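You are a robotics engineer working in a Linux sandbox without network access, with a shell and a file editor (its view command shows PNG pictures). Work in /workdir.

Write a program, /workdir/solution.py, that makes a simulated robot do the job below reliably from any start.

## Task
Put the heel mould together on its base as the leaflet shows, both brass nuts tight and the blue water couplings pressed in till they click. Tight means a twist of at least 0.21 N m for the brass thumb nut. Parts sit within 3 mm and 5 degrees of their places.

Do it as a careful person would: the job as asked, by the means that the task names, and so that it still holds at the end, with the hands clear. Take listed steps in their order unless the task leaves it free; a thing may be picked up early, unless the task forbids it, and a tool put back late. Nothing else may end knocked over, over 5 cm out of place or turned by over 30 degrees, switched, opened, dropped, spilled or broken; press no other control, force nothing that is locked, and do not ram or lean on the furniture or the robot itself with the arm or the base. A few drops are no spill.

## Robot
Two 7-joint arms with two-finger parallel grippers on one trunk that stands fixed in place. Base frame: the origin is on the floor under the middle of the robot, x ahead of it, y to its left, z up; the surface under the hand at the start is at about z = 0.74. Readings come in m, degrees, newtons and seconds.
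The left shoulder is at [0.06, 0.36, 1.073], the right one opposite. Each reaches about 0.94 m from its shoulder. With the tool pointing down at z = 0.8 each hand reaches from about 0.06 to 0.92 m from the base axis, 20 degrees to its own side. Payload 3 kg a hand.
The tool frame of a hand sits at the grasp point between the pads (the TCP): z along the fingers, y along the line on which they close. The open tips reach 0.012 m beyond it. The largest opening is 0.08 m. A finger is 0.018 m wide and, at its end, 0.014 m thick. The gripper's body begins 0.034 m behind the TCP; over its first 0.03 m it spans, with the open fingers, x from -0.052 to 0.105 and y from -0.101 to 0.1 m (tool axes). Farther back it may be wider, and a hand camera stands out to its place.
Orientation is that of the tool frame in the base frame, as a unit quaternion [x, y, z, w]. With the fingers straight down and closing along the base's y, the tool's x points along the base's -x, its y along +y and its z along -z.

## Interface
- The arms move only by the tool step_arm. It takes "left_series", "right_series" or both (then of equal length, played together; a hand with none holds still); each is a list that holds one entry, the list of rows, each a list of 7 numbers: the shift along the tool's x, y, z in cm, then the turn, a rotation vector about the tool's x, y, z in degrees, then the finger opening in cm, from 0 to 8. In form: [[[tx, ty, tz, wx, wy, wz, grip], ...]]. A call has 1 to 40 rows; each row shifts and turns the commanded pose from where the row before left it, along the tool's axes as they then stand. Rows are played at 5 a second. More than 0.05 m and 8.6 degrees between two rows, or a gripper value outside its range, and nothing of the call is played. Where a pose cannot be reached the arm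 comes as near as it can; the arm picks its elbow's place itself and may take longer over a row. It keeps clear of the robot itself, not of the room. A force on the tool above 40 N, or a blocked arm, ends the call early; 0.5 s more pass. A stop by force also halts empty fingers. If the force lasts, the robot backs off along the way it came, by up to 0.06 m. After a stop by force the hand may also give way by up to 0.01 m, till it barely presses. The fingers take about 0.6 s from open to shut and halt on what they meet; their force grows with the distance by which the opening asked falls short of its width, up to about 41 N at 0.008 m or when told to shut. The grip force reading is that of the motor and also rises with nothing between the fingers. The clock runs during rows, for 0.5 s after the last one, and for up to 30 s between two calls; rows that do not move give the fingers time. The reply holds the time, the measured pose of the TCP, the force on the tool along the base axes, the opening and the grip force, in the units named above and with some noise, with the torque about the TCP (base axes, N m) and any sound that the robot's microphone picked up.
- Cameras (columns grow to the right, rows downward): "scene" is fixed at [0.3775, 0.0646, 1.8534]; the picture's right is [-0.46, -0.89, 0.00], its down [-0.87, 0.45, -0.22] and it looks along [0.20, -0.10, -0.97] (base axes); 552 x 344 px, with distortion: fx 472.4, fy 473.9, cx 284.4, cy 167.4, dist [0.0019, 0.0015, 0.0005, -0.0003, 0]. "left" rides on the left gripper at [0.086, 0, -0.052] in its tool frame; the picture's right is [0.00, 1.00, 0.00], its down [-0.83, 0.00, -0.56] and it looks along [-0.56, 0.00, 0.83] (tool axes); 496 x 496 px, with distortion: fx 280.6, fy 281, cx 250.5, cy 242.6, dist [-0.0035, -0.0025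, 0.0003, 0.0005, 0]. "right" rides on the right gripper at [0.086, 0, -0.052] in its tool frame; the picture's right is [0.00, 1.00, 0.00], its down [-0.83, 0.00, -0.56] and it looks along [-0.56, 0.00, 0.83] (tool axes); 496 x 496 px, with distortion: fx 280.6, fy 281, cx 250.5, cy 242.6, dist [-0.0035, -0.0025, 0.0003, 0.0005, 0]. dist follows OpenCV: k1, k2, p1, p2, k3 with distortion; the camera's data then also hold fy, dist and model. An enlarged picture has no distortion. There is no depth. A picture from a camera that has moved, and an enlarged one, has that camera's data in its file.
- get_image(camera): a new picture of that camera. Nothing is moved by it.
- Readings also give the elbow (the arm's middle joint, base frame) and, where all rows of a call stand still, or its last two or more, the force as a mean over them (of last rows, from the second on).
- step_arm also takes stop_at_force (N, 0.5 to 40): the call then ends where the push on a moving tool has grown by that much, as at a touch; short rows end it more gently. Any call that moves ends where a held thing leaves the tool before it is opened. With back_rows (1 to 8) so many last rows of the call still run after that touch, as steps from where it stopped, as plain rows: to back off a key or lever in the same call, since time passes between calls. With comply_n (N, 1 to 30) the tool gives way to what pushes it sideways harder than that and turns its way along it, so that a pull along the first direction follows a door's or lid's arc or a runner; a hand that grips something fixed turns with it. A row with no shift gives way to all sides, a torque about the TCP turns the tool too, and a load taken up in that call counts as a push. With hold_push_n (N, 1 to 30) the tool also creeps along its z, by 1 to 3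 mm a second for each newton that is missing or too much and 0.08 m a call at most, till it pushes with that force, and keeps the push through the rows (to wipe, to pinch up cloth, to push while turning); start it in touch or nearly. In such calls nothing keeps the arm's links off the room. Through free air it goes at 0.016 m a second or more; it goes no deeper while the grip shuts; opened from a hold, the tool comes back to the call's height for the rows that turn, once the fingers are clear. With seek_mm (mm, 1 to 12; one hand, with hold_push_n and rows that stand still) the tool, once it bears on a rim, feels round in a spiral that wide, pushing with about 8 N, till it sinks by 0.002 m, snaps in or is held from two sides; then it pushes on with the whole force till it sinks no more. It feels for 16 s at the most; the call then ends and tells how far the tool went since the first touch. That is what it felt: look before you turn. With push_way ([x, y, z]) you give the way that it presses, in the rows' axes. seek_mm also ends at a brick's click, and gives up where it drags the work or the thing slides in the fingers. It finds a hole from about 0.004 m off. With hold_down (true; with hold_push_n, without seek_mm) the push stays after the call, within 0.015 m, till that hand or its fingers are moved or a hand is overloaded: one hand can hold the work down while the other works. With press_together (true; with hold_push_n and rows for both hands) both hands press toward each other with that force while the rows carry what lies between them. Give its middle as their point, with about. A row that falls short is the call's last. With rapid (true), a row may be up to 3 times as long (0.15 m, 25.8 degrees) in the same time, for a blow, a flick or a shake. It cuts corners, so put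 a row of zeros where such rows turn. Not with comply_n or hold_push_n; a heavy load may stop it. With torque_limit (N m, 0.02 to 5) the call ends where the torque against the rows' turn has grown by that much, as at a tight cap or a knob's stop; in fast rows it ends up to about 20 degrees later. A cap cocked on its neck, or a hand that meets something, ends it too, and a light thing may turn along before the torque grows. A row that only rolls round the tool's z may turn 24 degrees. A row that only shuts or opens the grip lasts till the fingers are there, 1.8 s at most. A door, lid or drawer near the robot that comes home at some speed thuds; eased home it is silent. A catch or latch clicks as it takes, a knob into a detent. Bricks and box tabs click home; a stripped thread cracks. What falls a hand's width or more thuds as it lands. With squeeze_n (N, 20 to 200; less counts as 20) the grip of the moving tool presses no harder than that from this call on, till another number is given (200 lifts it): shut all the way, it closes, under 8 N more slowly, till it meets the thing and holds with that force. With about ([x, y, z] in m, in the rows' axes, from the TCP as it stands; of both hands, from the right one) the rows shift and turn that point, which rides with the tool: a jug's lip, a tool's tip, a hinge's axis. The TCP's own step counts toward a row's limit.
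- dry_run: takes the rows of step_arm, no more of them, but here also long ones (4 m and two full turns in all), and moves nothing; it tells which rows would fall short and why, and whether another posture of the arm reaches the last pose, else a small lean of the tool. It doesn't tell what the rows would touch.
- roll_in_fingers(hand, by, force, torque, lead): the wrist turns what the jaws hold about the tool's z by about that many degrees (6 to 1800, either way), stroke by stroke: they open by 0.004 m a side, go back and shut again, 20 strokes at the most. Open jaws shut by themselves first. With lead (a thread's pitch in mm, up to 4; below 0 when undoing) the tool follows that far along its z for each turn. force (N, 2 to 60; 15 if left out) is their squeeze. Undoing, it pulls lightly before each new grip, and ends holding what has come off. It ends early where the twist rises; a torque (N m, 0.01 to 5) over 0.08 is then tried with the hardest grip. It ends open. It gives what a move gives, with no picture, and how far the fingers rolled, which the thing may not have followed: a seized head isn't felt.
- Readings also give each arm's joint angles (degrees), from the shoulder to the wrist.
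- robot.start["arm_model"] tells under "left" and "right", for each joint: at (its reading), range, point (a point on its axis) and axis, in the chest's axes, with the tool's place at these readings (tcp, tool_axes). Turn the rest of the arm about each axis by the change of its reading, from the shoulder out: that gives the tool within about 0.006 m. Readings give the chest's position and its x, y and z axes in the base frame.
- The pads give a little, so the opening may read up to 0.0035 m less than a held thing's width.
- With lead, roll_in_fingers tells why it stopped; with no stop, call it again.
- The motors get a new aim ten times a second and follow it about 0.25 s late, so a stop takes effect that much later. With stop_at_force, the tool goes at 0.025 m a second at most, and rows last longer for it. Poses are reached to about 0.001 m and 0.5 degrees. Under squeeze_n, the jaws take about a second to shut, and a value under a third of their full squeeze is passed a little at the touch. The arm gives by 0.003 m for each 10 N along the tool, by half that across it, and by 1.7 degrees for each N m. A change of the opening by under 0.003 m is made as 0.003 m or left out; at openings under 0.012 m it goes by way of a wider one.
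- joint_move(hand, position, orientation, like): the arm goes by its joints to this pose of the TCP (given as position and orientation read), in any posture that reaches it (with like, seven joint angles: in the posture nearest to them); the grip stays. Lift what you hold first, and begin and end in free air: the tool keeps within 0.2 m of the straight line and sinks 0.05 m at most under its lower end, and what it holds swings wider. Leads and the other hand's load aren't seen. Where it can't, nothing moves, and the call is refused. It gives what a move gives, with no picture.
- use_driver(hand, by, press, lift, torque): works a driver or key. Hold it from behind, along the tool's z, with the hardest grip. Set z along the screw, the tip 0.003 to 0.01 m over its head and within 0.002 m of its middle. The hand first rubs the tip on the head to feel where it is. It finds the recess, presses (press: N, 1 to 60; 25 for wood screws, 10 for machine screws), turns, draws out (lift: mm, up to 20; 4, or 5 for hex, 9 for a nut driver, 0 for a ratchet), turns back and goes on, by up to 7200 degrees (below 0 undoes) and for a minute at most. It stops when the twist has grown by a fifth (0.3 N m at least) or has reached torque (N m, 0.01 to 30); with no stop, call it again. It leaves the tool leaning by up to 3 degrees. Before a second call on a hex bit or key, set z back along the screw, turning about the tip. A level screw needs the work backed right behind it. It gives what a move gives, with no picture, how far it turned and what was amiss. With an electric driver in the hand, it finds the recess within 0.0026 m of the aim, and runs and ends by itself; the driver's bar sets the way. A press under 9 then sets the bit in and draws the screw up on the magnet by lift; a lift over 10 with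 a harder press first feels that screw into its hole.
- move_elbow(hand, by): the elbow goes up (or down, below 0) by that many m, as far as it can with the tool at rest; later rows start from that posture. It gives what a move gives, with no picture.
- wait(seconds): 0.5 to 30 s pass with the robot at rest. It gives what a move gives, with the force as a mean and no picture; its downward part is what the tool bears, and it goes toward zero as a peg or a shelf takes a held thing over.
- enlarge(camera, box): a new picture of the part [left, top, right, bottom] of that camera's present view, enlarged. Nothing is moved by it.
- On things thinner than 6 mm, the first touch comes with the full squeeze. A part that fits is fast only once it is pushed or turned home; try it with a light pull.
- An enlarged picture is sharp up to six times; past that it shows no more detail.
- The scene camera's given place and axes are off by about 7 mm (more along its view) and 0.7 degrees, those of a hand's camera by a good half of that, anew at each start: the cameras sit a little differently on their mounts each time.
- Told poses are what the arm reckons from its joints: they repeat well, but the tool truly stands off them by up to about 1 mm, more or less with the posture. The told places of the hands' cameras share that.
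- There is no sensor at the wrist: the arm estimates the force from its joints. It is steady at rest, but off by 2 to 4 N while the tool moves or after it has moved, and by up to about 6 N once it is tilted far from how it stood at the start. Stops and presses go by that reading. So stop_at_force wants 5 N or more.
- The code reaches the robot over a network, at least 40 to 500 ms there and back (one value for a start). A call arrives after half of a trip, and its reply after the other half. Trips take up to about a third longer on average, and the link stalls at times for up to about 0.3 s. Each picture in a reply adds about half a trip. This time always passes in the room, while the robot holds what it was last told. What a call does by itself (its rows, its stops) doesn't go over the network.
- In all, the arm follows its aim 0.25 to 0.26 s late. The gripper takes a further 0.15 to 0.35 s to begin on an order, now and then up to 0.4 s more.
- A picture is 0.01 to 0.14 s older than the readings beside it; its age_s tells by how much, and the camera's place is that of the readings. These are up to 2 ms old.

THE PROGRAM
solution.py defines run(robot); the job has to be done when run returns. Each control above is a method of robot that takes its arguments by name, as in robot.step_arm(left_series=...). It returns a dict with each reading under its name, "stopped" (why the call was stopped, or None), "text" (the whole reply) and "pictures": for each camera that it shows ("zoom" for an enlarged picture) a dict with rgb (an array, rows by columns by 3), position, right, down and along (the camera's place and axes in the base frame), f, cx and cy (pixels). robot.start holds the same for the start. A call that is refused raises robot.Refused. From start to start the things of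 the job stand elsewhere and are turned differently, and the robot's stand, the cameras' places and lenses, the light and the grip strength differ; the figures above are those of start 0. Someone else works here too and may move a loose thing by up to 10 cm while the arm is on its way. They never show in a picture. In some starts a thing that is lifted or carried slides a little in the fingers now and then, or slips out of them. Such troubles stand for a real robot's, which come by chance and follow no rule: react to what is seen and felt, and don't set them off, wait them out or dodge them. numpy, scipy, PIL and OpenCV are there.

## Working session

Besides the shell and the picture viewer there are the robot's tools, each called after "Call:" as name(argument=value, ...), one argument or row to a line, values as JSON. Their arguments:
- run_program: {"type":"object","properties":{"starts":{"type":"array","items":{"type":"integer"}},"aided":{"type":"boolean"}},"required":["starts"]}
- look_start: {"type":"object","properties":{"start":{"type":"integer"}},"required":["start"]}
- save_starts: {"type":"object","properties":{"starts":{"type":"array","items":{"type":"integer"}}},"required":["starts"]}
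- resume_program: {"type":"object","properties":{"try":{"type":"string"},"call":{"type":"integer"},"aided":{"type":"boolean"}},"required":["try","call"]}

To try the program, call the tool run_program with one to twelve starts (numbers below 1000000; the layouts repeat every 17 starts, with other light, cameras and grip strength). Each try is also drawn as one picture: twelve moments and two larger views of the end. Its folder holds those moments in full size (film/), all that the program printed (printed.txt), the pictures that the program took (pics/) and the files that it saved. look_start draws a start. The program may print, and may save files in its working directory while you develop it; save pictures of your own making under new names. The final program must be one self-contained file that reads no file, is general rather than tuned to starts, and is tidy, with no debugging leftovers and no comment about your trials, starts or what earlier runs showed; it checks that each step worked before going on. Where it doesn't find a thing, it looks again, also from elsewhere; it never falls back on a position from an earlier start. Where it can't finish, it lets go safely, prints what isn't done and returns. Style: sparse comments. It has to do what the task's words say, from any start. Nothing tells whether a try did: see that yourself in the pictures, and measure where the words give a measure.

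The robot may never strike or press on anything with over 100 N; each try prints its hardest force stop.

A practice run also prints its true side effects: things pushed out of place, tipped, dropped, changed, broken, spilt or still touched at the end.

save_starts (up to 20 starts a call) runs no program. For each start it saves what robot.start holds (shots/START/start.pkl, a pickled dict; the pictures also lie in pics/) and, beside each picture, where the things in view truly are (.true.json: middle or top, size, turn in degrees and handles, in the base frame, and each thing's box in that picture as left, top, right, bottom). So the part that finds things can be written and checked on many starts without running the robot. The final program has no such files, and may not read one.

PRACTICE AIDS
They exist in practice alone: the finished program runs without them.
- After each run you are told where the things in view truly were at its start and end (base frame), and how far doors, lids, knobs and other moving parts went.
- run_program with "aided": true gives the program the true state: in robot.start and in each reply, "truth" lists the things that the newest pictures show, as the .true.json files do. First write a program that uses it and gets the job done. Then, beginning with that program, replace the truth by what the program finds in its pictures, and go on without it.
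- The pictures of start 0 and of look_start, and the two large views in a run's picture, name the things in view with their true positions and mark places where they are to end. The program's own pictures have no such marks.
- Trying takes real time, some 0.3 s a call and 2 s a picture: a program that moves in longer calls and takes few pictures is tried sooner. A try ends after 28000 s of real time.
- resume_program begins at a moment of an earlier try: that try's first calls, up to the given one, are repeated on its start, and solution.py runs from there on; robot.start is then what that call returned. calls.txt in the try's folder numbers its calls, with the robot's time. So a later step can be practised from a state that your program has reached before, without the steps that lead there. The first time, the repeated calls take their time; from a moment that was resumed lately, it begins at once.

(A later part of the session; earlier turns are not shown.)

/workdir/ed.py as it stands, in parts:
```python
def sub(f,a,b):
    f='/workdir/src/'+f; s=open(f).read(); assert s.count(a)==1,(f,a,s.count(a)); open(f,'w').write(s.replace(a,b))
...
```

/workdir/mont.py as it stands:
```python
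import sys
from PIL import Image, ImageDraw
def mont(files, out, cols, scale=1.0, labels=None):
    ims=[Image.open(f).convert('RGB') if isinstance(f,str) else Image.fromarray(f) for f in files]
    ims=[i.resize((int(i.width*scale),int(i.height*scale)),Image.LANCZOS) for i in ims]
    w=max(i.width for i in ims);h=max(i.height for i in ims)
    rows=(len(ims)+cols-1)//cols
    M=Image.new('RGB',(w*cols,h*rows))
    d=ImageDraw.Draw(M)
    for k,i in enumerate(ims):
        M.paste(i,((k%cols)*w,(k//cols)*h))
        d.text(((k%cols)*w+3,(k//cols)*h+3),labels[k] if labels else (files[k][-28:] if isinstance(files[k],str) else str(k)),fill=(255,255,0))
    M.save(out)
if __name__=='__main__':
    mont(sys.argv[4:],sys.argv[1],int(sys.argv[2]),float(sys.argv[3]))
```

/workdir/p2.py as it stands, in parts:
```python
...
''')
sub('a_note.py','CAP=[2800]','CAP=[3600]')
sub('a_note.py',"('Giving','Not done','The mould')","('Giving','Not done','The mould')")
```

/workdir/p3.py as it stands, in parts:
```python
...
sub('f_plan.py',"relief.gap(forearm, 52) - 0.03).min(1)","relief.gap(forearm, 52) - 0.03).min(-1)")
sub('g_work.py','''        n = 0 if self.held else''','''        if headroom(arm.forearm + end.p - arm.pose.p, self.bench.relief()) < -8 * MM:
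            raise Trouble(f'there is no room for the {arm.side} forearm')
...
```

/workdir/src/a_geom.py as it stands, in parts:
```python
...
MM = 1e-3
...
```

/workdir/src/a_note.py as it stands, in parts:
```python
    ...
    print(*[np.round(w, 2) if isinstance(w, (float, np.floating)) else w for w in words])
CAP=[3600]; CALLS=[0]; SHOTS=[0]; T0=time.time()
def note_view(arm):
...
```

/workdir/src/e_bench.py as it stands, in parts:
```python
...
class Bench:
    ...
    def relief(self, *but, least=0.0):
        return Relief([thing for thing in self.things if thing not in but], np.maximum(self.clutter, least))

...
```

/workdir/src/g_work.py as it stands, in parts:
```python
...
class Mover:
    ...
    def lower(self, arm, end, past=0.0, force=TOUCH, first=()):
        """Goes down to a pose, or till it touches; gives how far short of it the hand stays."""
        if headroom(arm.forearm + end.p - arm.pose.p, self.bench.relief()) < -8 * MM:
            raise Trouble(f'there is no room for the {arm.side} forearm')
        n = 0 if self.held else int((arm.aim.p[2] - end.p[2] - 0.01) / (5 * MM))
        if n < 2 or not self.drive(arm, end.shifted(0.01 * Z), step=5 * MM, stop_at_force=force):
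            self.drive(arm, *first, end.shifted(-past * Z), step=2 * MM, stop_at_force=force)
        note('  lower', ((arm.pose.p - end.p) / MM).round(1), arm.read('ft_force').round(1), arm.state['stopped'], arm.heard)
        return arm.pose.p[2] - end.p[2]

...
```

```bash
cd /workdir && python3 - <<'E'
from ed import *
sub('g_work.py',"self.bench.relief()) < -8 * MM:","self.bench.relief()) < -4 * MM:")
sub('a_note.py',"CAP=[3600]","CAP=[5000]")
E
./build.sh && python3 -c "import solution" && cat lg.sh sm.sh && df -h /workdir | tail -1
```

```text
#!/bin/bash
# compact log
f=runs/$1/log.txt; [ -f $f ] || f=runs/$1/printed.txt
grep -v '^left_\|^right_\|^chest\|^clock' $f | sed -e 's/stopped in row [0-9]* ([a-z]* hand): the force on the tool changed.*/TOUCH/' -e 's/stopped in row [0-9]* ([a-z]* hand): the held thing left the tool; the commanded pose is now the measured one/SLIP/' -e 's/the twist at the wrist rose to the torque asked for/TWIST/' -e 's/  */ /g' -e 's/\[ /[/g' | cut -c1-${W:-170}
#!/bin/bash
# summary of unusual events
for d in "$@"; do echo "--- $d L$(( ${d#*start} % 17 )) grip $(./lg.sh $d | grep -m1 ' shut' | awk '{print $4}') moves $(./lg.sh $d | grep -c '^==') $(./lg.sh $d | grep CK | tail -1)"
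W=${W:-150} ./lg.sh $d | awk '/^==/{h=$0; s=0; if ($0 !~ /secure/) next; print h; s=1; next} /Retry|STOP|Giving|Not done|gone|hunch|Trace|Error|dry/{if(!s&&h){sub(/ yaw.*clock/," clock",h); print h}; s=1; print "    " substr($0,1,130)}' | uniq | head -${N:-24}; done
/dev/vda        252G  5.2G   76G   7% /
```

Call:
run_program(
  starts=[86,87,88,89,90,91,93,94],
)

```text
start 86: the program ran to its end; ended at 1738 s after 716 calls; force stops 3, the hardest at 43 N; side effects: none; picture: runs/029_start86/film.png
truly, at the start (base frame, m): mould cover plate middle [0.826, 0.101, 0.748], turned -90.0 degrees; core pin middle [0.575, 0.068, 0.758], turned -100.0 degrees; cavity block middle [0.489, 0.31, 0.766], turned -134.0 degrees; cavity block middle [0.775, 0.305, 0.766], turned 63.0 degrees; brass locking block middle [0.5, 0.233, 0.761], turned -124.0 degrees; seat core middle [0.602, 0.322, 0.748], turned -170.0 degrees; guide pillar middle [0.807, 0.419, 0.792], turned -74.0 degrees; copper sprue bush middle [0.751, 0.193, 0.756], turned -45.0 degrees; core pin middle [0.473, 0.046, 0.758], turned 115.0 degrees; cavity block middle [0.47, -0.025, 0.766], turned 83.0 degrees; cavity block middle [0.903, -0.254, 0.766], turned 97.0 degrees; brass locking block middle [0.608, 0.019, 0.761], turned 119.0 degrees; seat core middle [0.601, -0.102, 0.748], turned -89.0 degrees; guide pillar middle [0.826, -0.116, 0.792], turned -103.0 degrees; copper sprue bush middle [0.563, -0.246, 0.756], turned 158.0 degrees; brass thumb nut middle [0.585, 0.219, 0.749], turned 100.0 degrees
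truly, at the end (base frame, m): mould cover plate middle [0.685, 0.106, 0.831], turned -90.0 degrees; core pin middle [0.685, 0.138, 0.764], turned -100.0 degrees; cavity block middle [0.685, 0.123, 0.786], turned -90.0 degrees; cavity block middle [0.685, 0.088, 0.786], turned 90.0 degrees; brass locking block middle [0.685, 0.173, 0.781], turned -90.0 degrees; seat core middle [0.684, 0.138, 0.815], turned -169.0 degrees; guide pillar middle [0.685, 0.202, 0.794], turned 105.0 degrees; copper sprue bush middle [0.685, 0.138, 0.832], turned 75.0 degrees; core pin middle [0.685, 0.073, 0.764], turned 115.0 degrees; cavity block middle [0.685, 0.152, 0.786], turned 90.0 degrees; cavity block middle [0.685, 0.059, 0.786], turned -90.0 degrees; brass locking block middle [0.685, 0.037, 0.781], turned 90.0 degrees; seat core middle [0.685, 0.073, 0.815], turned -74.0 degrees; guide pillar middle [0.685, 0.01, 0.794], turned 15.0 degrees; copper sprue bush middle [0.686, 0.074, 0.832], turned 125.0 degrees; brass thumb nut middle [0.685, 0.233, 0.845], turned 148.0 degrees
Not done: water coupling at -64 mm

start 87: the program ran to its end; ended at 2360 s after 1202 calls; force stops 0; side effects: mould sprue on the floor; picture: runs/029_start87/film.png
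truly, at the start (base frame, m): mould cover plate middle [0.878, 0.085, 0.748], turned -88.0 degrees; core pin middle [0.669, 0.162, 0.758], turned 47.0 degrees; cavity block middle [0.586, 0.297, 0.766], turned 51.0 degrees; cavity block middle [0.743, 0.307, 0.766], turned 34.0 degrees; brass locking block middle [0.821, 0.298, 0.761], turned 54.0 degrees; seat core middle [0.67, 0.379, 0.748], turned 97.0 degrees; guide pillar middle [0.865, 0.385, 0.792], turned -90.0 degrees; copper sprue bush middle [0.925, 0.409, 0.756], turned 84.0 degrees; core pin middle [0.806, 0.078, 0.758], turned 137.0 degrees; cavity block middle [0.522, -0.098, 0.766], turned 168.0 degrees; cavity block middle [0.624, -0.035, 0.766], turned -88.0 degrees; brass locking block middle [0.599, 0.085, 0.761], turned 48.0 degrees; seat core middle [0.61, -0.114, 0.748], turned -93.0 degrees; guide pillar middle [0.878, -0.225, 0.792], turned -103.0 degrees; copper sprue bush middle [0.809, -0.112, 0.756], turned -163.0 degrees; brass thumb nut middle [0.797, 0.448, 0.749], turned -170.0 degrees
truly, at the end (base frame, m): mould cover plate middle [0.736, 0.105, 0.831], turned -90.0 degrees; core pin middle [0.735, 0.137, 0.764], turned -178.0 degrees; cavity block middle [0.735, 0.123, 0.786], turned -90.0 degrees; cavity block middle [0.735, 0.087, 0.786], turned 90.0 degrees; brass locking block middle [0.735, 0.037, 0.781], turned 90.0 degrees; seat core middle [0.735, 0.137, 0.815], turned 172.0 degrees; guide pillar middle [0.735, 0.201, 0.794], turned -71.0 degrees; copper sprue bush middle [0.948, 0.638, 0.009], turned 136.0 degrees; core pin middle [0.735, 0.073, 0.764], turned -59.0 degrees; cavity block middle [0.735, 0.058, 0.786], turned -90.0 degrees; cavity block middle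 [0.735, 0.152, 0.786], turned 90.0 degrees; brass locking block middle [0.735, 0.173, 0.781], turned 90.0 degrees; seat core middle [0.735, 0.072, 0.815], turned -77.0 degrees; guide pillar middle [0.735, 0.009, 0.794], turned -54.0 degrees; copper sprue bush middle [0.736, 0.073, 0.832], turned -172.0 degrees; brass thumb nut middle [0.735, 0.233, 0.845], turned -21.0 degrees
Giving up: the sprue bush is not to be found
Not done: sprue bush at +32 mm, water coupling at +64 mm, water coupling at -64 mm

start 88: the program ran to its end; ended at 3450 s after 1667 calls; force stops 0; side effects: none; picture: runs/029_start88/film.png
truly, at the start (base frame, m): mould cover plate middle [0.815, 0.008, 0.748], turned -93.0 degrees; core pin middle [0.561, -0.031, 0.758], turned -137.0 degrees; cavity block middle [0.425, 0.291, 0.766], turned -131.0 degrees; cavity block middle [0.573, 0.119, 0.766], turned -79.0 degrees; brass locking block middle [0.47, 0.126, 0.761], turned 15.0 degrees; seat core middle [0.579, 0.037, 0.748], turned 137.0 degrees; guide pillar middle [0.876, 0.312, 0.792], turned -69.0 degrees; copper sprue bush middle [0.789, 0.21, 0.756], turned 166.0 degrees; core pin middle [0.608, -0.06, 0.758], turned 156.0 degrees; cavity block middle [0.478, -0.019, 0.766], turned -145.0 degrees; cavity block middle [0.58, -0.195, 0.766], turned 133.0 degrees; brass locking block middle [0.749, -0.065, 0.761], turned 14.0 degrees; seat core middle [0.547, -0.096, 0.748], turned 167.0 degrees; guide pillar middle [0.835, -0.255, 0.792], turned -87.0 degrees; copper sprue bush middle [0.841, -0.348, 0.756], turned 107.0 degrees; brass thumb nut middle [0.462, -0.189, 0.749], turned 135.0 degrees
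truly, at the end (base frame, m): mould cover plate middle [0.686, 0.004, 0.831], turned 90.0 degrees; core pin middle [0.685, 0.038, 0.764], turned -137.0 degrees; cavity block middle [0.685, 0.052, 0.786], turned 90.0 degrees; cavity block middle [0.685, -0.041, 0.786], turned -90.0 degrees; brass locking block middle [0.685, 0.073, 0.781], turned -90.0 degrees; seat core middle [0.685, 0.038, 0.815], turned 104.0 degrees; guide pillar middle [0.685, 0.101, 0.794], turned -141.0 degrees; copper sprue bush middle [0.686, 0.037, 0.832], turned 89.0 degrees; core pin middle [0.685, -0.027, 0.764], turned 156.0 degrees; cavity block middle [0.685, 0.023, 0.786], turned -90.0 degrees; cavity block middle [0.685, -0.012, 0.786], turned 90.0 degrees; brass locking block middle [0.685, -0.063, 0.781], turned 90.0 degrees; seat core middle [0.685, -0.027, 0.815], turned -43.0 degrees; brass thumb nut middle [0.685, 0.133, 0.845], turned -34.0 degrees; water coupling middle [0.686, -0.059, 0.846], turned -3.0 degrees; brass thumb nut middle [0.685, -0.123, 0.845], turned 167.0 degrees
The mould is assembled.

start 89: the program ran to its end; ended at 1637 s after 730 calls; force stops 0; side effects: none; picture: runs/029_start89/film.png
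truly, at the start (base frame, m): mould cover plate middle [0.826, 0.102, 0.748], turned -93.0 degrees; core pin middle [0.699, -0.142, 0.758], turned -66.0 degrees; cavity block middle [0.618, 0.277, 0.766], turned 40.0 degrees; cavity block middle [0.548, 0.067, 0.766], turned -98.0 degrees; brass locking block middle [0.606, 0.116, 0.761], turned -2.0 degrees; seat core middle [0.524, 0.25, 0.748], turned -88.0 degrees; guide pillar middle [0.815, 0.335, 0.792], turned -90.0 degrees; copper sprue bush middle [0.71, 0.375, 0.756], turned 59.0 degrees; core pin middle [0.479, 0.18, 0.758], turned -57.0 degrees; cavity block middle [0.632, -0.173, 0.766], turned 6.0 degrees; cavity block middle [0.564, -0.197, 0.766], turned 10.0 degrees; brass locking block middle [0.577, -0.28, 0.761], turned -117.0 degrees; seat core middle [0.474, -0.102, 0.748], turned 55.0 degrees; guide pillar middle [0.831, -0.218, 0.792], turned -61.0 degrees; copper sprue bush middle [0.738, -0.006, 0.756], turned -17.0 degrees; brass thumb nut middle [0.752, 0.237, 0.749], turned -7.0 degrees
truly, at the end (base frame, m): mould cover plate middle [0.685, 0.056, 0.831], turned 90.0 degrees; core pin middle [0.685, 0.023, 0.764], turned 174.0 degrees; cavity block middle [0.685, 0.102, 0.786], turned 90.0 degrees; cavity block middle [0.685, 0.073, 0.786], turned -90.0 degrees; brass locking block middle [0.685, 0.123, 0.781], turned 90.0 degrees; seat core middle [0.685, 0.023, 0.815], turned -12.0 degrees; guide pillar middle [0.685, 0.151, 0.794], turned 137.0 degrees; copper sprue bush middle [0.686, 0.023, 0.832], turned 87.0 degrees; core pin middle [0.685, 0.088, 0.764], turned -57.0 degrees; cavity block middle [0.685, 0.037, 0.786], turned 90.0 degrees; cavity block middle [0.685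, 0.008, 0.786], turned -90.0 degrees; brass locking block middle [0.685, -0.013, 0.781], turned -90.0 degrees; guide pillar middle [0.685, -0.041, 0.794], turned -146.0 degrees; copper sprue bush middle [0.686, 0.088, 0.832], turned -103.0 degrees; brass thumb nut middle [0.685, -0.073, 0.845], turned -170.0 degrees; water coupling middle [0.685, 0.12, 0.846], turned 50.0 degrees
The mould is assembled.

start 90: the program ran to its end; ended at 1366 s after 635 calls; force stops 0; side effects: none; picture: runs/029_start90/film.png
truly, at the start (base frame, m): mould cover plate middle [0.772, -0.116, 0.748], turned -87.0 degrees; core pin middle [0.547, -0.097, 0.758], turned 161.0 degrees; cavity block middle [0.487, -0.03, 0.766], turned -82.0 degrees; cavity block middle [0.419, -0.117, 0.766], turned 109.0 degrees; brass locking block middle [0.556, 0.058, 0.761], turned -78.0 degrees; seat core middle [0.454, 0.049, 0.748], turned -152.0 degrees; guide pillar middle [0.695, 0.169, 0.792], turned -90.0 degrees; copper sprue bush middle [0.856, 0.133, 0.756], turned -9.0 degrees; core pin middle [0.678, 0.097, 0.758], turned -26.0 degrees; cavity block middle [0.425, -0.335, 0.766], turned -27.0 degrees; cavity block middle [0.506, -0.339, 0.766], turned -45.0 degrees; brass locking block middle [0.701, -0.292, 0.761], turned 157.0 degrees; seat core middle [0.504, -0.206, 0.748], turned -34.0 degrees; guide pillar middle [0.705, -0.468, 0.792], turned -110.0 degrees; copper sprue bush middle [0.564, -0.338, 0.756], turned 90.0 degrees; brass thumb nut middle [0.79, 0.109, 0.749], turned -74.0 degrees
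truly, at the end (base frame, m): mould cover plate middle [0.636, -0.145, 0.831], turned -90.0 degrees; cavity block middle [0.635, -0.127, 0.786], turned -90.0 degrees; cavity block middle [0.635, -0.098, 0.786], turned 90.0 degrees; brass locking block middle [0.635, -0.213, 0.781], turned -90.0 degrees; seat core middle [0.635, -0.113, 0.815], turned 58.0 degrees; guide pillar middle [0.635, -0.241, 0.794], turned 105.0 degrees; copper sprue bush middle [0.636, -0.113, 0.832], turned -67.0 degrees; core pin middle [0.635, -0.177, 0.764], turned -84.0 degrees; cavity block middle [0.635, -0.192, 0.786], turned -90.0 degrees; cavity block middle [0.635, -0.162, 0.786], turned 90.0 degrees; brass locking block middle [0.635, -0.077, 0.781], turned 90.0 degrees; seat core middle [0.636, -0.178, 0.815], turned -33.0 degrees; guide pillar middle [0.635, -0.049, 0.794], turned 153.0 degrees; copper sprue bush middle [0.636, -0.177, 0.832], turned -60.0 degrees; brass thumb nut middle [0.635, -0.017, 0.845], turned -149.0 degrees; water coupling middle [0.636, -0.081, 0.846], turned 60.0 degrees
The mould is assembled.

start 91: the program ran to its end; ended at 1795 s after 711 calls; force stops 3, the hardest at 54 N; side effects: none; picture: runs/029_start91/film.png
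truly, at the start (base frame, m): mould cover plate middle [0.8, -0.053, 0.748], turned -91.0 degrees; core pin middle [0.575, 0.018, 0.758], turned -110.0 degrees; cavity block middle [0.524, -0.078, 0.766], turned -81.0 degrees; cavity block middle [0.606, 0.179, 0.766], turned -57.0 degrees; brass locking block middle [0.483, 0.133, 0.761], turned 115.0 degrees; seat core middle [0.486, 0.258, 0.748], turned -97.0 degrees; guide pillar middle [0.875, 0.269, 0.792], turned -89.0 degrees; copper sprue bush middle [0.801, 0.239, 0.762], turned -103.0 degrees; core pin middle [0.512, -0.032, 0.758], turned 4.0 degrees; cavity block middle [0.61, -0.278, 0.766], turned -100.0 degrees; cavity block middle [0.724, -0.179, 0.766], turned 105.0 degrees; brass locking block middle [0.74, -0.003, 0.761], turned 175.0 degrees; seat core middle [0.614, -0.192, 0.748], turned 121.0 degrees; guide pillar middle [0.815, -0.291, 0.792], turned -101.0 degrees; copper sprue bush middle [0.6, -0.065, 0.756], turned 31.0 degrees; brass thumb nut middle [0.46, 0.059, 0.749], turned -43.0 degrees
truly, at the end (base frame, m): mould cover plate middle [0.685, 0.006, 0.831], turned -90.0 degrees; core pin middle [0.685, 0.037, 0.764], turned -111.0 degrees; cavity block middle [0.685, 0.052, 0.786], turned 90.0 degrees; cavity block middle [0.685, 0.023, 0.786], turned -90.0 degrees; brass locking block middle [0.685, 0.073, 0.781], turned 90.0 degrees; seat core middle [0.685, 0.038, 0.815], turned -38.0 degrees; guide pillar middle [0.685, 0.101, 0.794], turned 34.0 degrees; copper sprue bush middle [0.685, 0.038, 0.833], turned -107.0 degrees; core pin middle [0.685, -0.028, 0.764], turned -146.0 degrees; cavity block middle [0.685, -0.042, 0.786], turned -90.0 degrees; cavity block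 middle [0.685, -0.013, 0.786], turned 90.0 degrees; brass locking block middle [0.685, -0.064, 0.781], turned 90.0 degrees; guide pillar middle [0.685, -0.091, 0.794], turned -135.0 degrees; copper sprue bush middle [0.685, -0.027, 0.832], turned -86.0 degrees; brass thumb nut middle [0.685, -0.123, 0.845], turned 43.0 degrees; water coupling middle [0.685, 0.07, 0.846], turned -64.0 degrees
The mould is assembled.

start 93: the program ran to its end; ended at 1899 s after 732 calls; force stops 0; side effects: none; picture: runs/029_start93/film.png
truly, at the start (base frame, m): mould cover plate middle [0.776, -0.067, 0.748], turned -88.0 degrees; core pin middle [0.715, -0.076, 0.758], turned 78.0 degrees; cavity block middle [0.399, -0.022, 0.766], turned -62.0 degrees; cavity block middle [0.612, 0.188, 0.766], turned 110.0 degrees; brass locking block middle [0.516, 0.204, 0.761], turned 140.0 degrees; seat core middle [0.316, 0.083, 0.748], turned -2.0 degrees; guide pillar middle [0.831, 0.235, 0.792], turned -93.0 degrees; copper sprue bush middle [0.633, -0.011, 0.762], turned -88.0 degrees; core pin middle [0.703, -0.177, 0.758], turned -59.0 degrees; cavity block middle [0.453, -0.155, 0.766], turned -54.0 degrees; cavity block middle [0.854, -0.359, 0.766], turned -100.0 degrees; brass locking block middle [0.71, -0.253, 0.761], turned 78.0 degrees; seat core middle [0.353, -0.212, 0.748], turned -114.0 degrees; guide pillar middle [0.732, -0.316, 0.792], turned -95.0 degrees; copper sprue bush middle [0.755, -0.395, 0.756], turned 17.0 degrees; brass thumb nut middle [0.494, 0.127, 0.749], turned -131.0 degrees
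truly, at the end (base frame, m): mould cover plate middle [0.634, -0.046, 0.831], turned -90.0 degrees; core pin middle [0.635, -0.012, 0.764], turned 101.0 degrees; cavity block middle [0.635, -0.027, 0.786], turned -90.0 degrees; cavity block middle [0.635, -0.062, 0.786], turned 90.0 degrees; brass locking block middle [0.635, 0.024, 0.781], turned 90.0 degrees; guide pillar middle [0.635, 0.051, 0.794], turned -161.0 degrees; copper sprue bush middle [0.635, -0.078, 0.832], turned 151.0 degrees; core pin middle [0.635, -0.077, 0.764], turned -56.0 degrees; cavity block middle [0.635, -0.091, 0.786], turned -90.0 degrees; cavity block middle [0.635, 0.002, 0.786], turned 90.0 degrees; brass locking block middle [0.635, -0.113, 0.781], turned 90.0 degrees; guide pillar middle [0.635, -0.141, 0.794], turned -119.0 degrees; copper sprue bush middle [0.635, -0.013, 0.832], turned -13.0 degrees; brass thumb nut middle [0.635, 0.083, 0.845], turned 1.0 degrees; water coupling middle [0.634, 0.018, 0.846], turned 96.0 degrees; brass thumb nut middle [0.635, -0.173, 0.845], turned -110.0 degrees
The mould is assembled.

start 94: the program ran to its end; ended at 1916 s after 788 calls; force stops 0; side effects: none; picture: runs/029_start94/film.png
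truly, at the start (base frame, m): mould cover plate middle [0.76, -0.045, 0.748], turned -90.0 degrees; core pin middle [0.793, -0.224, 0.758], turned -67.0 degrees; cavity block middle [0.457, 0.13, 0.766], turned -163.0 degrees; cavity block middle [0.478, -0.173, 0.766], turned 168.0 degrees; brass locking block middle [0.694, 0.07, 0.761], turned -166.0 degrees; seat core middle [0.589, 0.182, 0.748], turned 88.0 degrees; guide pillar middle [0.815, 0.233, 0.792], turned -83.0 degrees; copper sprue bush middle [0.577, 0.098, 0.756], turned -157.0 degrees; core pin middle [0.517, 0.01, 0.758], turned -37.0 degrees; cavity block middle [0.467, -0.074, 0.766], turned 82.0 degrees; cavity block middle [0.916, -0.327, 0.766], turned 40.0 degrees; brass locking block middle [0.555, -0.092, 0.761], turned 101.0 degrees; seat core middle [0.771, -0.377, 0.748], turned 125.0 degrees; guide pillar middle [0.755, -0.298, 0.792], turned -100.0 degrees; copper sprue bush middle [0.37, -0.217, 0.756], turned -71.0 degrees; brass thumb nut middle [0.577, 0.251, 0.749], turned 118.0 degrees
truly, at the end (base frame, m): mould cover plate middle [0.636, -0.046, 0.831], turned -90.0 degrees; cavity block middle [0.635, 0.002, 0.786], turned 90.0 degrees; cavity block middle [0.635, -0.027, 0.786], turned -90.0 degrees; brass locking block middle [0.635, -0.113, 0.781], turned 90.0 degrees; seat core middle [0.635, -0.078, 0.815], turned 138.0 degrees; guide pillar middle [0.635, 0.051, 0.794], turned -106.0 degrees; copper sprue bush middle [0.636, -0.013, 0.832], turned 113.0 degrees; core pin middle [0.635, -0.077, 0.764], turned -37.0 degrees; cavity block middle [0.635, -0.063, 0.786], turned 90.0 degrees; cavity block middle [0.635, -0.092, 0.786], turned -90.0 degrees; brass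 locking block middle [0.635, 0.023, 0.781], turned 90.0 degrees; seat core middle [0.635, -0.013, 0.815], turned 50.0 degrees; copper sprue bush middle [0.636, -0.078, 0.833], turned 87.0 degrees; brass thumb nut middle [0.635, 0.083, 0.845], turned 102.0 degrees; water coupling middle [0.636, -0.11, 0.846], turned -61.0 degrees; brass thumb nut middle [0.635, -0.173, 0.845], turned 123.0 degrees
The mould is assembled.
```

```bash
cd /workdir && N=30 W=140 ./sm.sh 029_start86 029_start87 029_start91
```

```text
--- 029_start86 L1 grip 36.3 moves 28 CK ck_1731.0.pkl real 1442
== secure water coupling at -64 mm 2.2 0
     STOP stopped in row 8 (left hand): the force on the tool passed its limit at 42 N (the readings are from after the stop); the com
== secure water coupling at -64 mm 0.85 1
     STOP stopped in row 7 (left hand): the force on the tool passed its limit at 42 N (the readings are from after the stop); the com
== secure water coupling at -64 mm 0.4 2
     STOP stopped in row 7 (left hand): the force on the tool passed its limit at 43 N (the readings are from after the stop); the com
    Not done: water coupling at -64 mm
--- 029_start87 L2 grip 29.4 moves 24 CK ck_2131.5.pkl real 1817
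     dry right hand would fall short: row 2, 3 (row 2: the arm is stretched; short by 0.022 m and 2.0 degrees; no clear posture reache
     dry right hand would fall short: row 5, 6 (row 5: the arm is stretched; short by 0.013 m and 0.0 degrees; no clear posture reache
     dry right hand would fall short: row 5, 6 (row 5: the arm is stretched; short by 0.012 m and 0.0 degrees; no clear posture reache
     dry right hand would fall short: row 6, 7 (row 6: the arm is stretched; short by 0.012 m and 0.0 degrees; no clear posture reache
     dry right hand would fall short: row 4, 5 (row 4: the arm is stretched; short by 0.014 m and 1.0 degrees; no clear posture reache
     dry right hand would fall short: row 4, 5 (row 4: the arm is stretched; short by 0.014 m and 0.0 degrees; no clear posture reache
     dry right hand would fall short: row 5, 6 (row 5: the arm is stretched; short by 0.012 m and 0.0 degrees; no clear posture reache
     dry right hand would fall short: row 6, 7 (row 6: the arm is stretched; short by 0.012 m and 0.0 degrees; no clear posture reache
     dry right hand would fall short: row 4, 5 (row 4: the arm is stretched; short by 0.043 m and 1.0 degrees; no clear posture reache
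     dry right hand would fall short: row 6, 7 (row 6: the arm is stretched; short by 0.041 m and 0.0 degrees; no clear posture reache
     dry right hand would fall short: row 5, 6 (row 5: the arm is stretched; short by 0.044 m and 2.0 degrees; no clear posture reache
     dry right hand would fall short: row 6, 7 (row 6: the arm is stretched; short by 0.041 m and 0.0 degrees; no clear posture reache
     dry right hand would fall short: row 4, 5 (row 4: the arm is stretched; short by 0.043 m and 1.0 degrees; no clear posture reache
     dry right hand would fall short: row 6, 7 (row 6: the arm is stretched; short by 0.041 m and 0.0 degrees; no clear posture reache
     dry right hand would fall short: row 5, 6 (row 5: the arm is stretched; short by 0.044 m and 2.0 degrees; no clear posture reache
     dry right hand would fall short: row 6, 7 (row 6: the arm is stretched; short by 0.041 m and 0.0 degrees; no clear posture reache
== core pin [0.444 0.002 0.758] to core pin at -32 mm left 2.09 clock 284.2
    Retrying: the core pin slipped out
== locking block [0.821 0.298 0.761] to locking block at -69 mm left 3.58 clock 618.7
     STOP SLIP 0.03 [0.824 0.303 0.864] 
    Retrying: the locking block slipped out
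== sprue bush [0.926 0.409 0.757] to sprue bush at +32 mm left 3.6 clock 1533.3
     STOP SLIP 0.0 [0.924 0.408 0.892] 
    Retrying: the sprue bush slipped out
     dry right hand would fall short: row 2, 3 (row 2: the arm is stretched; short by 0.032 m and 4.0 degrees; no clear posture reache
     dry right hand would fall short: row 5, 6 (row 5: the arm is stretched; short by 0.018 m and 0.0 degrees; no clear posture reache
     dry right hand would fall short: row 5, 6 (row 5: the arm is stretched; short by 0.017 m and 0.0 degrees; no clear posture reache
     dry right hand would fall short: row 6, 7 (row 6: the arm is stretched; short by 0.017 m and 0.0 degrees; no clear posture reache
     dry right hand would fall short: row 4, 5 (row 4: the arm is stretched; short by 0.019 m and 1.0 degrees; no clear posture reache
     dry right hand would fall short: row 5, 6 (row 5: the arm is stretched; short by 0.017 m and 0.0 degrees; no clear posture reache
--- 029_start91 L6 grip 31.8 moves 27 CK ck_1787.5.pkl real 1604
== thumb nut [0.545 -0.305 0.749] to thumb nut at +128 mm right 2.94 clock 1083.5
     STOP stopped in row 8 (right hand): the force on the tool passed its limit at 40 N (the readings are from after the stop); the co
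== sprue bush [0.6 -0.065 0.757] to sprue bush at -32 mm right 0.54 clock 1308.1
     STOP SLIP 0.0 [0.6 -0.065 0.881] heard: thud | stops so far: 1, the hardest at 40 N
    Retrying: the sprue bush slipped out
== sprue bush [0.608 -0.043 0.752] to [0.452 0.017 0.751] right 7.58 clock 1444.4
     STOP SLIP 0.0 [0.458 -0.002 0.836] stops so far: 1, the hardest at 40 N
    Retrying: the sprue bush slipped out
== secure sprue bush at -32 mm 2.7 0
== secure water coupling at +64 mm 2.66 0
     STOP stopped in row 7 (left hand): the force on the tool passed its limit at 40 N (the readings are from after the stop); the com
== water coupling [0.626 -0.119 0.749] to [0.448 -0.017 0.749] left 13.14 clock 1653.0
    Retrying: the grip on the water coupling failed
== water coupling [0.625 -0.12 0.749] to [0.439 -0.014 0.749] left 13.71 clock 1675.1
    Retrying: the water coupling lies otherwise than thought
== secure water coupling at -64 mm 4.63 0
     STOP stopped in row 9 (left hand): the force on the tool passed its limit at 54 N (the readings are from after the stop); the com
```

```bash
cd /workdir && N=40 W=120 ./sm.sh 029_start88; N=12 W=120 ./sm.sh 029_start89 029_start90 029_start93 029_start94
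```

```text
--- 029_start88 L3 grip 41.0 moves 56 CK ck_3443.4.pkl real 2970
== locking block [0.47 0.127 0.761] to locking block at +69 mm left 2.42 yaw -165 lean 0 z 38.2 > yaw -90 lean -0 z 58.2
     STOP SLIP 0.01 [0.476 0.128 0.8 ] 
    Retrying: the locking block slipped out
== seat core [0.579 0.038 0.749] to seat core at +32 mm left 0.3 clock 681.2
     STOP SLIP 0.04 [0.58 0.037 0.787] 
    Retrying: the seat core slipped out
== seat core [0.573 0.039 0.748] to seat core at +32 mm left 0.34 clock 714
     STOP SLIP 0.01 [0.572 0.039 0.789] 
    Retrying: the seat core slipped out
== guide pillar [0.834 -0.254 0.793] to guide pillar at -96 mm right 0.66 yaw 150 lean 0 z 94.1 > yaw 57 lean -0 z 95.6 
     STOP SLIP 0.0 [0.641 -0.09 0.909] 
    Retrying: the guide pillar slipped out
== guide pillar [0.689 0.27 0.747] to [0.496 -0.048 0.74 ] left 7.08 yaw -93 lean -30 z 16.4 > yaw 27 lean 60 z 49.7 clo
    Retrying: the guide pillar is not where it was
== guide pillar [0.509 -0.218 0.747] to [0.529 0.017 0.741] right 6.9 yaw 120 lean -30 z 16.4 > yaw -30 lean 53 z 49.9 c
    Retrying: the guide pillar lies otherwise than thought
== guide pillar [0.492 -0.023 0.747] to [0.487 -0.057 0.741] right 7.31 yaw 76 lean 35 z 16.3 > yaw 120 lean -49 z 50.1 
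    Retrying: the guide pillar lies otherwise than thought
== guide pillar [0.496 0.008 0.747] to [0.502 -0.059 0.741] right 7.03 yaw 165 lean -30 z 16.4 > yaw 15 lean 53 z 49.9 c
    Retrying: the guide pillar lies otherwise than thought
== guide pillar [0.473 -0.045 0.747] to [0.499 -0.06 0.741] right 9.34 yaw 147 lean 35 z 17.6 > yaw 177 lean -49 z 50.2 
    Retrying: the guide pillar lies otherwise than thought
== guide pillar [0.459 -0.037 0.747] to [0.499 -0.06 0.741] right 9.73 yaw 147 lean 35 z 17.6 > yaw 177 lean -49 z 50.2 
     STOP SLIP 0.0 [0.456 -0.037 0.852] 
    Retrying: the guide pillar slipped out
    hunch guide pillar [0.462 -0.037 0.747] 1.62
== guide pillar [0.491 -0.024 0.747] to [0.487 -0.057 0.741] right 7.83 yaw 76 lean 35 z 16.2 > yaw 120 lean -49 z 50.1 
    Retrying: the guide pillar lies otherwise than thought
== guide pillar [0.495 -0.005 0.747] to [0.493 -0.036 0.741] left 7.56 yaw -104 lean 35 z 16.3 > yaw -149 lean -49 z 50.
     STOP SLIP 0.0 [0.495 -0.007 0.78 ] 
    Retrying: the guide pillar slipped out
== guide pillar [0.486 -0.024 0.747] to [0.494 -0.036 0.741] left 7.71 yaw -95 lean 35 z 16.3 > yaw -155 lean -49 z 50.1
    Retrying: the guide pillar lies otherwise than thought
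== guide pillar [0.489 -0.003 0.747] to [0.498 -0.06 0.741] right 7.6 yaw 85 lean 35 z 16.2 > yaw 174 lean -49 z 50.1 cl
    hunch guide pillar [0.458 -0.036 0.747] 3.33
== guide pillar [0.496 0.009 0.747] to [0.496 -0.048 0.74 ] right 6.81 yaw -169 lean -30 z 16.3 > yaw -4 lean 60 z 49.7 
    Retrying: the guide pillar lies otherwise than thought
== secure water coupling at +64 mm 0.76 0
== secure water coupling at -64 mm 1.14 0
--- 029_start89 L4 grip 35.7 moves 27 CK ck_1630.9.pkl real 1453
== seat core [0.524 0.25 0.749] to seat core at -32 mm left 1.17 clock 674
     STOP SLIP 0.0 [0.606 0.134 0.868] heard: thud
    Retrying: the seat core slipped out
== cover plate [0.396 0.258 0.748] to cover plate right 2.72 clock 840.2
     STOP SLIP 0.01 [0.396 0.26 0.88 ] heard: thud
    Retrying: the cover plate slipped out
== secure water coupling at -64 mm 1.18 0
--- 029_start90 L5 grip 37.8 moves 23 CK ck_1359.5.pkl real 1244
--- 029_start93 L8 grip 34.9 moves 29 CK ck_1891.4.pkl real 1634
== secure sprue bush at +32 mm 4.39 0
== secure water coupling at +64 mm 1.46 0
== secure water coupling at -64 mm 1.42 0
--- 029_start94 L9 grip 32.7 moves 30 CK ck_1909.5.pkl real 1601
== cavity block [0.916 -0.326 0.766] to cavity block at -47 mm right 6.13 yaw -140 lean 40 z 56.8 > yaw 90 lean 40 z 76.
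     dry right hand would fall short: row 1 (row 1: joint 2, 7 at its end (1 is at the shoulder); short by 0.019 m and 1.0 d
    Retrying: the move is out of reach
== seat core [0.589 0.182 0.749] to seat core at -32 mm left 1.2 clock 8
     STOP SLIP 0.04 [0.589 0.183 0.884] heard: thud
    Retrying: the seat core slipped out
== sprue bush [0.369 -0.216 0.757] to sprue bush at +32 mm left 1.66 yaw -150 lean 0 z 33.5 > yaw -60 lean -0 z 108.9 cl
    Retrying: the grip on the sprue bush failed
== sprue bush [0.37 -0.217 0.757] to sprue bush at +32 mm left 1.77 yaw -180 lean 0 z 33.5 > yaw -90 lean -0 z 108.9 clo
    Retrying: the sprue bush is not where it was
== water coupling [0.746 0.296 0.748] to [0.449 -0.017 0.749] left 4.64 yaw 57 lean 0 z 17.9 > yaw -3 lean 0 z 17.9 cloc
     STOP SLIP 0.0 [0.575 0.125 0.879] heard: thud
```

```bash
cd /workdir && W=200 ./lg.sh 029_start86 | awk '/^== water coupling/{p=1} p' | tail -62; ls runs/029_start86 | grep -v '^s[0-9]\|^ck'; tail -5 runs/029_start86/printed.txt | cut -c1-600
```

```text
CK ck_1514.3.pkl real 1254
== sprue bush [0.564 -0.245 0.756] to sprue bush at -32 mm right 1.96 yaw 90 lean 0 z 35.0 > yaw 57 lean -0 z 110.4 clock 1514.3
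 s081 confirm 0.94 0.82 10.06 0.54 0.0
 lower [-0.7 -0.1 -0.6] [-0.8 -1.7 1.1] None 
 shut 20.8 21.96 36.0
 s082 in hand 0.89 1 [-0.3 -0.2 0. ] [-0.1 0. 0. ]
 s083 host 0.82 [0.1 1.2 -0.1]
 lower [-0.6 0.4 -0.5] [-0.5 -0.1 1.1] None 
 lower [0.1 -0.3 -0.3] [0.9 -0.9 1.6] None 
 push -2.1 [-5.6 -6.6 22.9] None 
 push -0.1 [-3.7 -4.4 23. ] None 
 s084 seated [0.89 0.83 0.83] [0.2 0.7 0.3] True
CK ck_1564.5.pkl real 1296
== water coupling [0.496 0.134 0.749] to water coupling at +64 mm left 3.99 yaw -113 lean 35 z 16.3 > yaw -120 lean -55 z 116.7 clock 1564.5
 s085 confirm 0.89 0.97 10.09 0.96 0.12
 lower [0.4 -0.2 0.1] [-4.4 2. 0.8] None 
 shut 15.7 17.0 36.0
 elbow left 27.28
 elbow now 14.9 [0.7 1.4 -0.2]
 s086 in hand 0.9 1 [-0.8 0.3 0.1] [0. 0. -0.]
 s087 host 0.39 [1.7 -0. 0. ]
 lower [-0.3 -1.3 0.2] [-1.8 0.7 -0.6] None 
 lower [-0.4 0.6 1. ] [-3. -0.6 6.6] None 
 HEARD heard: snap 1608.1
 push -5.1 [-10.5 2.2 25.1] None heard: snap
 push 0.0 [-10.3 2.1 25.1] None 
 s088 seated [0.85 0.81 0.79] [-0.1 0.2 -0.5] True
CK ck_1618.4.pkl real 1346
== water coupling [0.397 0.153 0.749] to water coupling at -64 mm left 5.07 yaw 1 lean 30 z 16.4 > yaw -120 lean -60 z 118.5 clock 1618.4
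 s089 confirm 0.88 0.97 10.0 0.83 0.03
 lower [0.8 0.3 1.3] [0.2 -1. 0.8] None 
 shut 15.4 17.0 36.4
 s090 in hand 0.9 1 [-0. 0.1 -0.1] [0. -0.1 -0.1]
 s091 host 0.56 [1. -0. -0.9]
 lower [-0.4 -0. -0. ] [0.2 0.7 -0.9] None 
 lower [-0.7 0.4 4.5] [-1. -1. -1.1] TOUCH
 push -2.3 [-8.9 3.3 24.5] None 
 push -0.1 [-8.9 3.2 24.5] None 
 s092 seated [0.54 0.71 0.45] [0.3 -0.1 2.2] False
CK ck_1666.4.pkl real 1388
== secure water coupling at -64 mm 2.2 0
 lower [0.2 -0.1 2.3] [-3.4 2.6 8. ] None 
 push -0.3 [-8.7 5.9 27.5] None 
 STOP stopped in row 8 (left hand): the force on the tool passed its limit at 42 N (the readings are from after the stop); the commanded pose is now the measured one 0.01 [0.686 0.037 0.877] stops so 
 lower [2.8 -1.4 1.8] [-3.2 3.4 5.1] stopped in row 8 (left hand): the force on the tool passed its limit at 42 N (the readings are from after the stop); the commanded pose is now the measured one sto
 s093 seated [0.78 0.75 0.68] [0.6 -0.7 0.9] False
CK ck_1688.9.pkl real 1408
== secure water coupling at -64 mm 0.85 1
 lower [-0.2 -0. 1.6] [-6. 1.3 6.5] None stops so far: 1, the hardest at 42 N
 push -0.4 [-11. 4.7 27.5] None stops so far: 1, the hardest at 42 N
 STOP stopped in row 7 (left hand): the force on the tool passed its limit at 42 N (the readings are from after the stop); the commanded pose is now the measured one 0.0 [0.686 0.037 0.877] stops so f
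 lower [2.8 -0.7 1.1] [-3. 2.2 1.6] stopped in row 7 (left hand): the force on the tool passed its limit at 42 N (the readings are from after the stop); the commanded pose is now the measured one stop
 s094 seated [0.79 0.74 0.7 ] [0.5 -0.5 0.4] False
CK ck_1710.2.pkl real 1425
== secure water coupling at -64 mm 0.4 2
 lower [-0.2 -0.1 1. ] [-4.5 3.7 6.4] None stops so far: 2, the hardest at 42 N
 push -0.5 [-10.3 6.9 28.8] None stops so far: 2, the hardest at 42 N
 STOP stopped in row 7 (left hand): the force on the tool passed its limit at 43 N (the readings are from after the stop); the commanded pose is now the measured one 0.01 [0.686 0.037 0.876] stops so 
 lower [2.5 -1. 0.2] [-1.5 1.8 3.6] stopped in row 7 (left hand): the force on the tool passed its limit at 43 N (the readings are from after the stop); the commanded pose is now the measured one stop
 s095 seated [0.78 0.75 0.7 ] [0.8 -0.5 -0.1] False
CK ck_1731.0.pkl real 1442
Not done: water coupling at -64 mm
arm.txt
calls.txt
film
film.png
log.txt
pics
printed.txt
solution.py
views.txt
Not done: water coupling at -64 mm
```

```bash
cd /workdir && cat mv.sh; ./mv.sh 029_start86 4 0.45 88 90 92 93 94 95 91 89; grep -c . runs/029_start86/calls.txt; tail -3 runs/029_start86/calls.txt | cut -c1-200
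```

```text
#!/bin/bash
# mv.sh TRY cols scale n n n : montage of debug shots
d=$1; c=$2; k=$3; shift 3; f=""
for n in "$@"; do f="$f $(ls runs/$d/s$(printf %03d $n)_*)"; done
python3 mont.py v/a.png $c $k $f
716
714 1731.3 s enlarge
715 1731.9 s dry_run
716 1737.7 s step_arm
```

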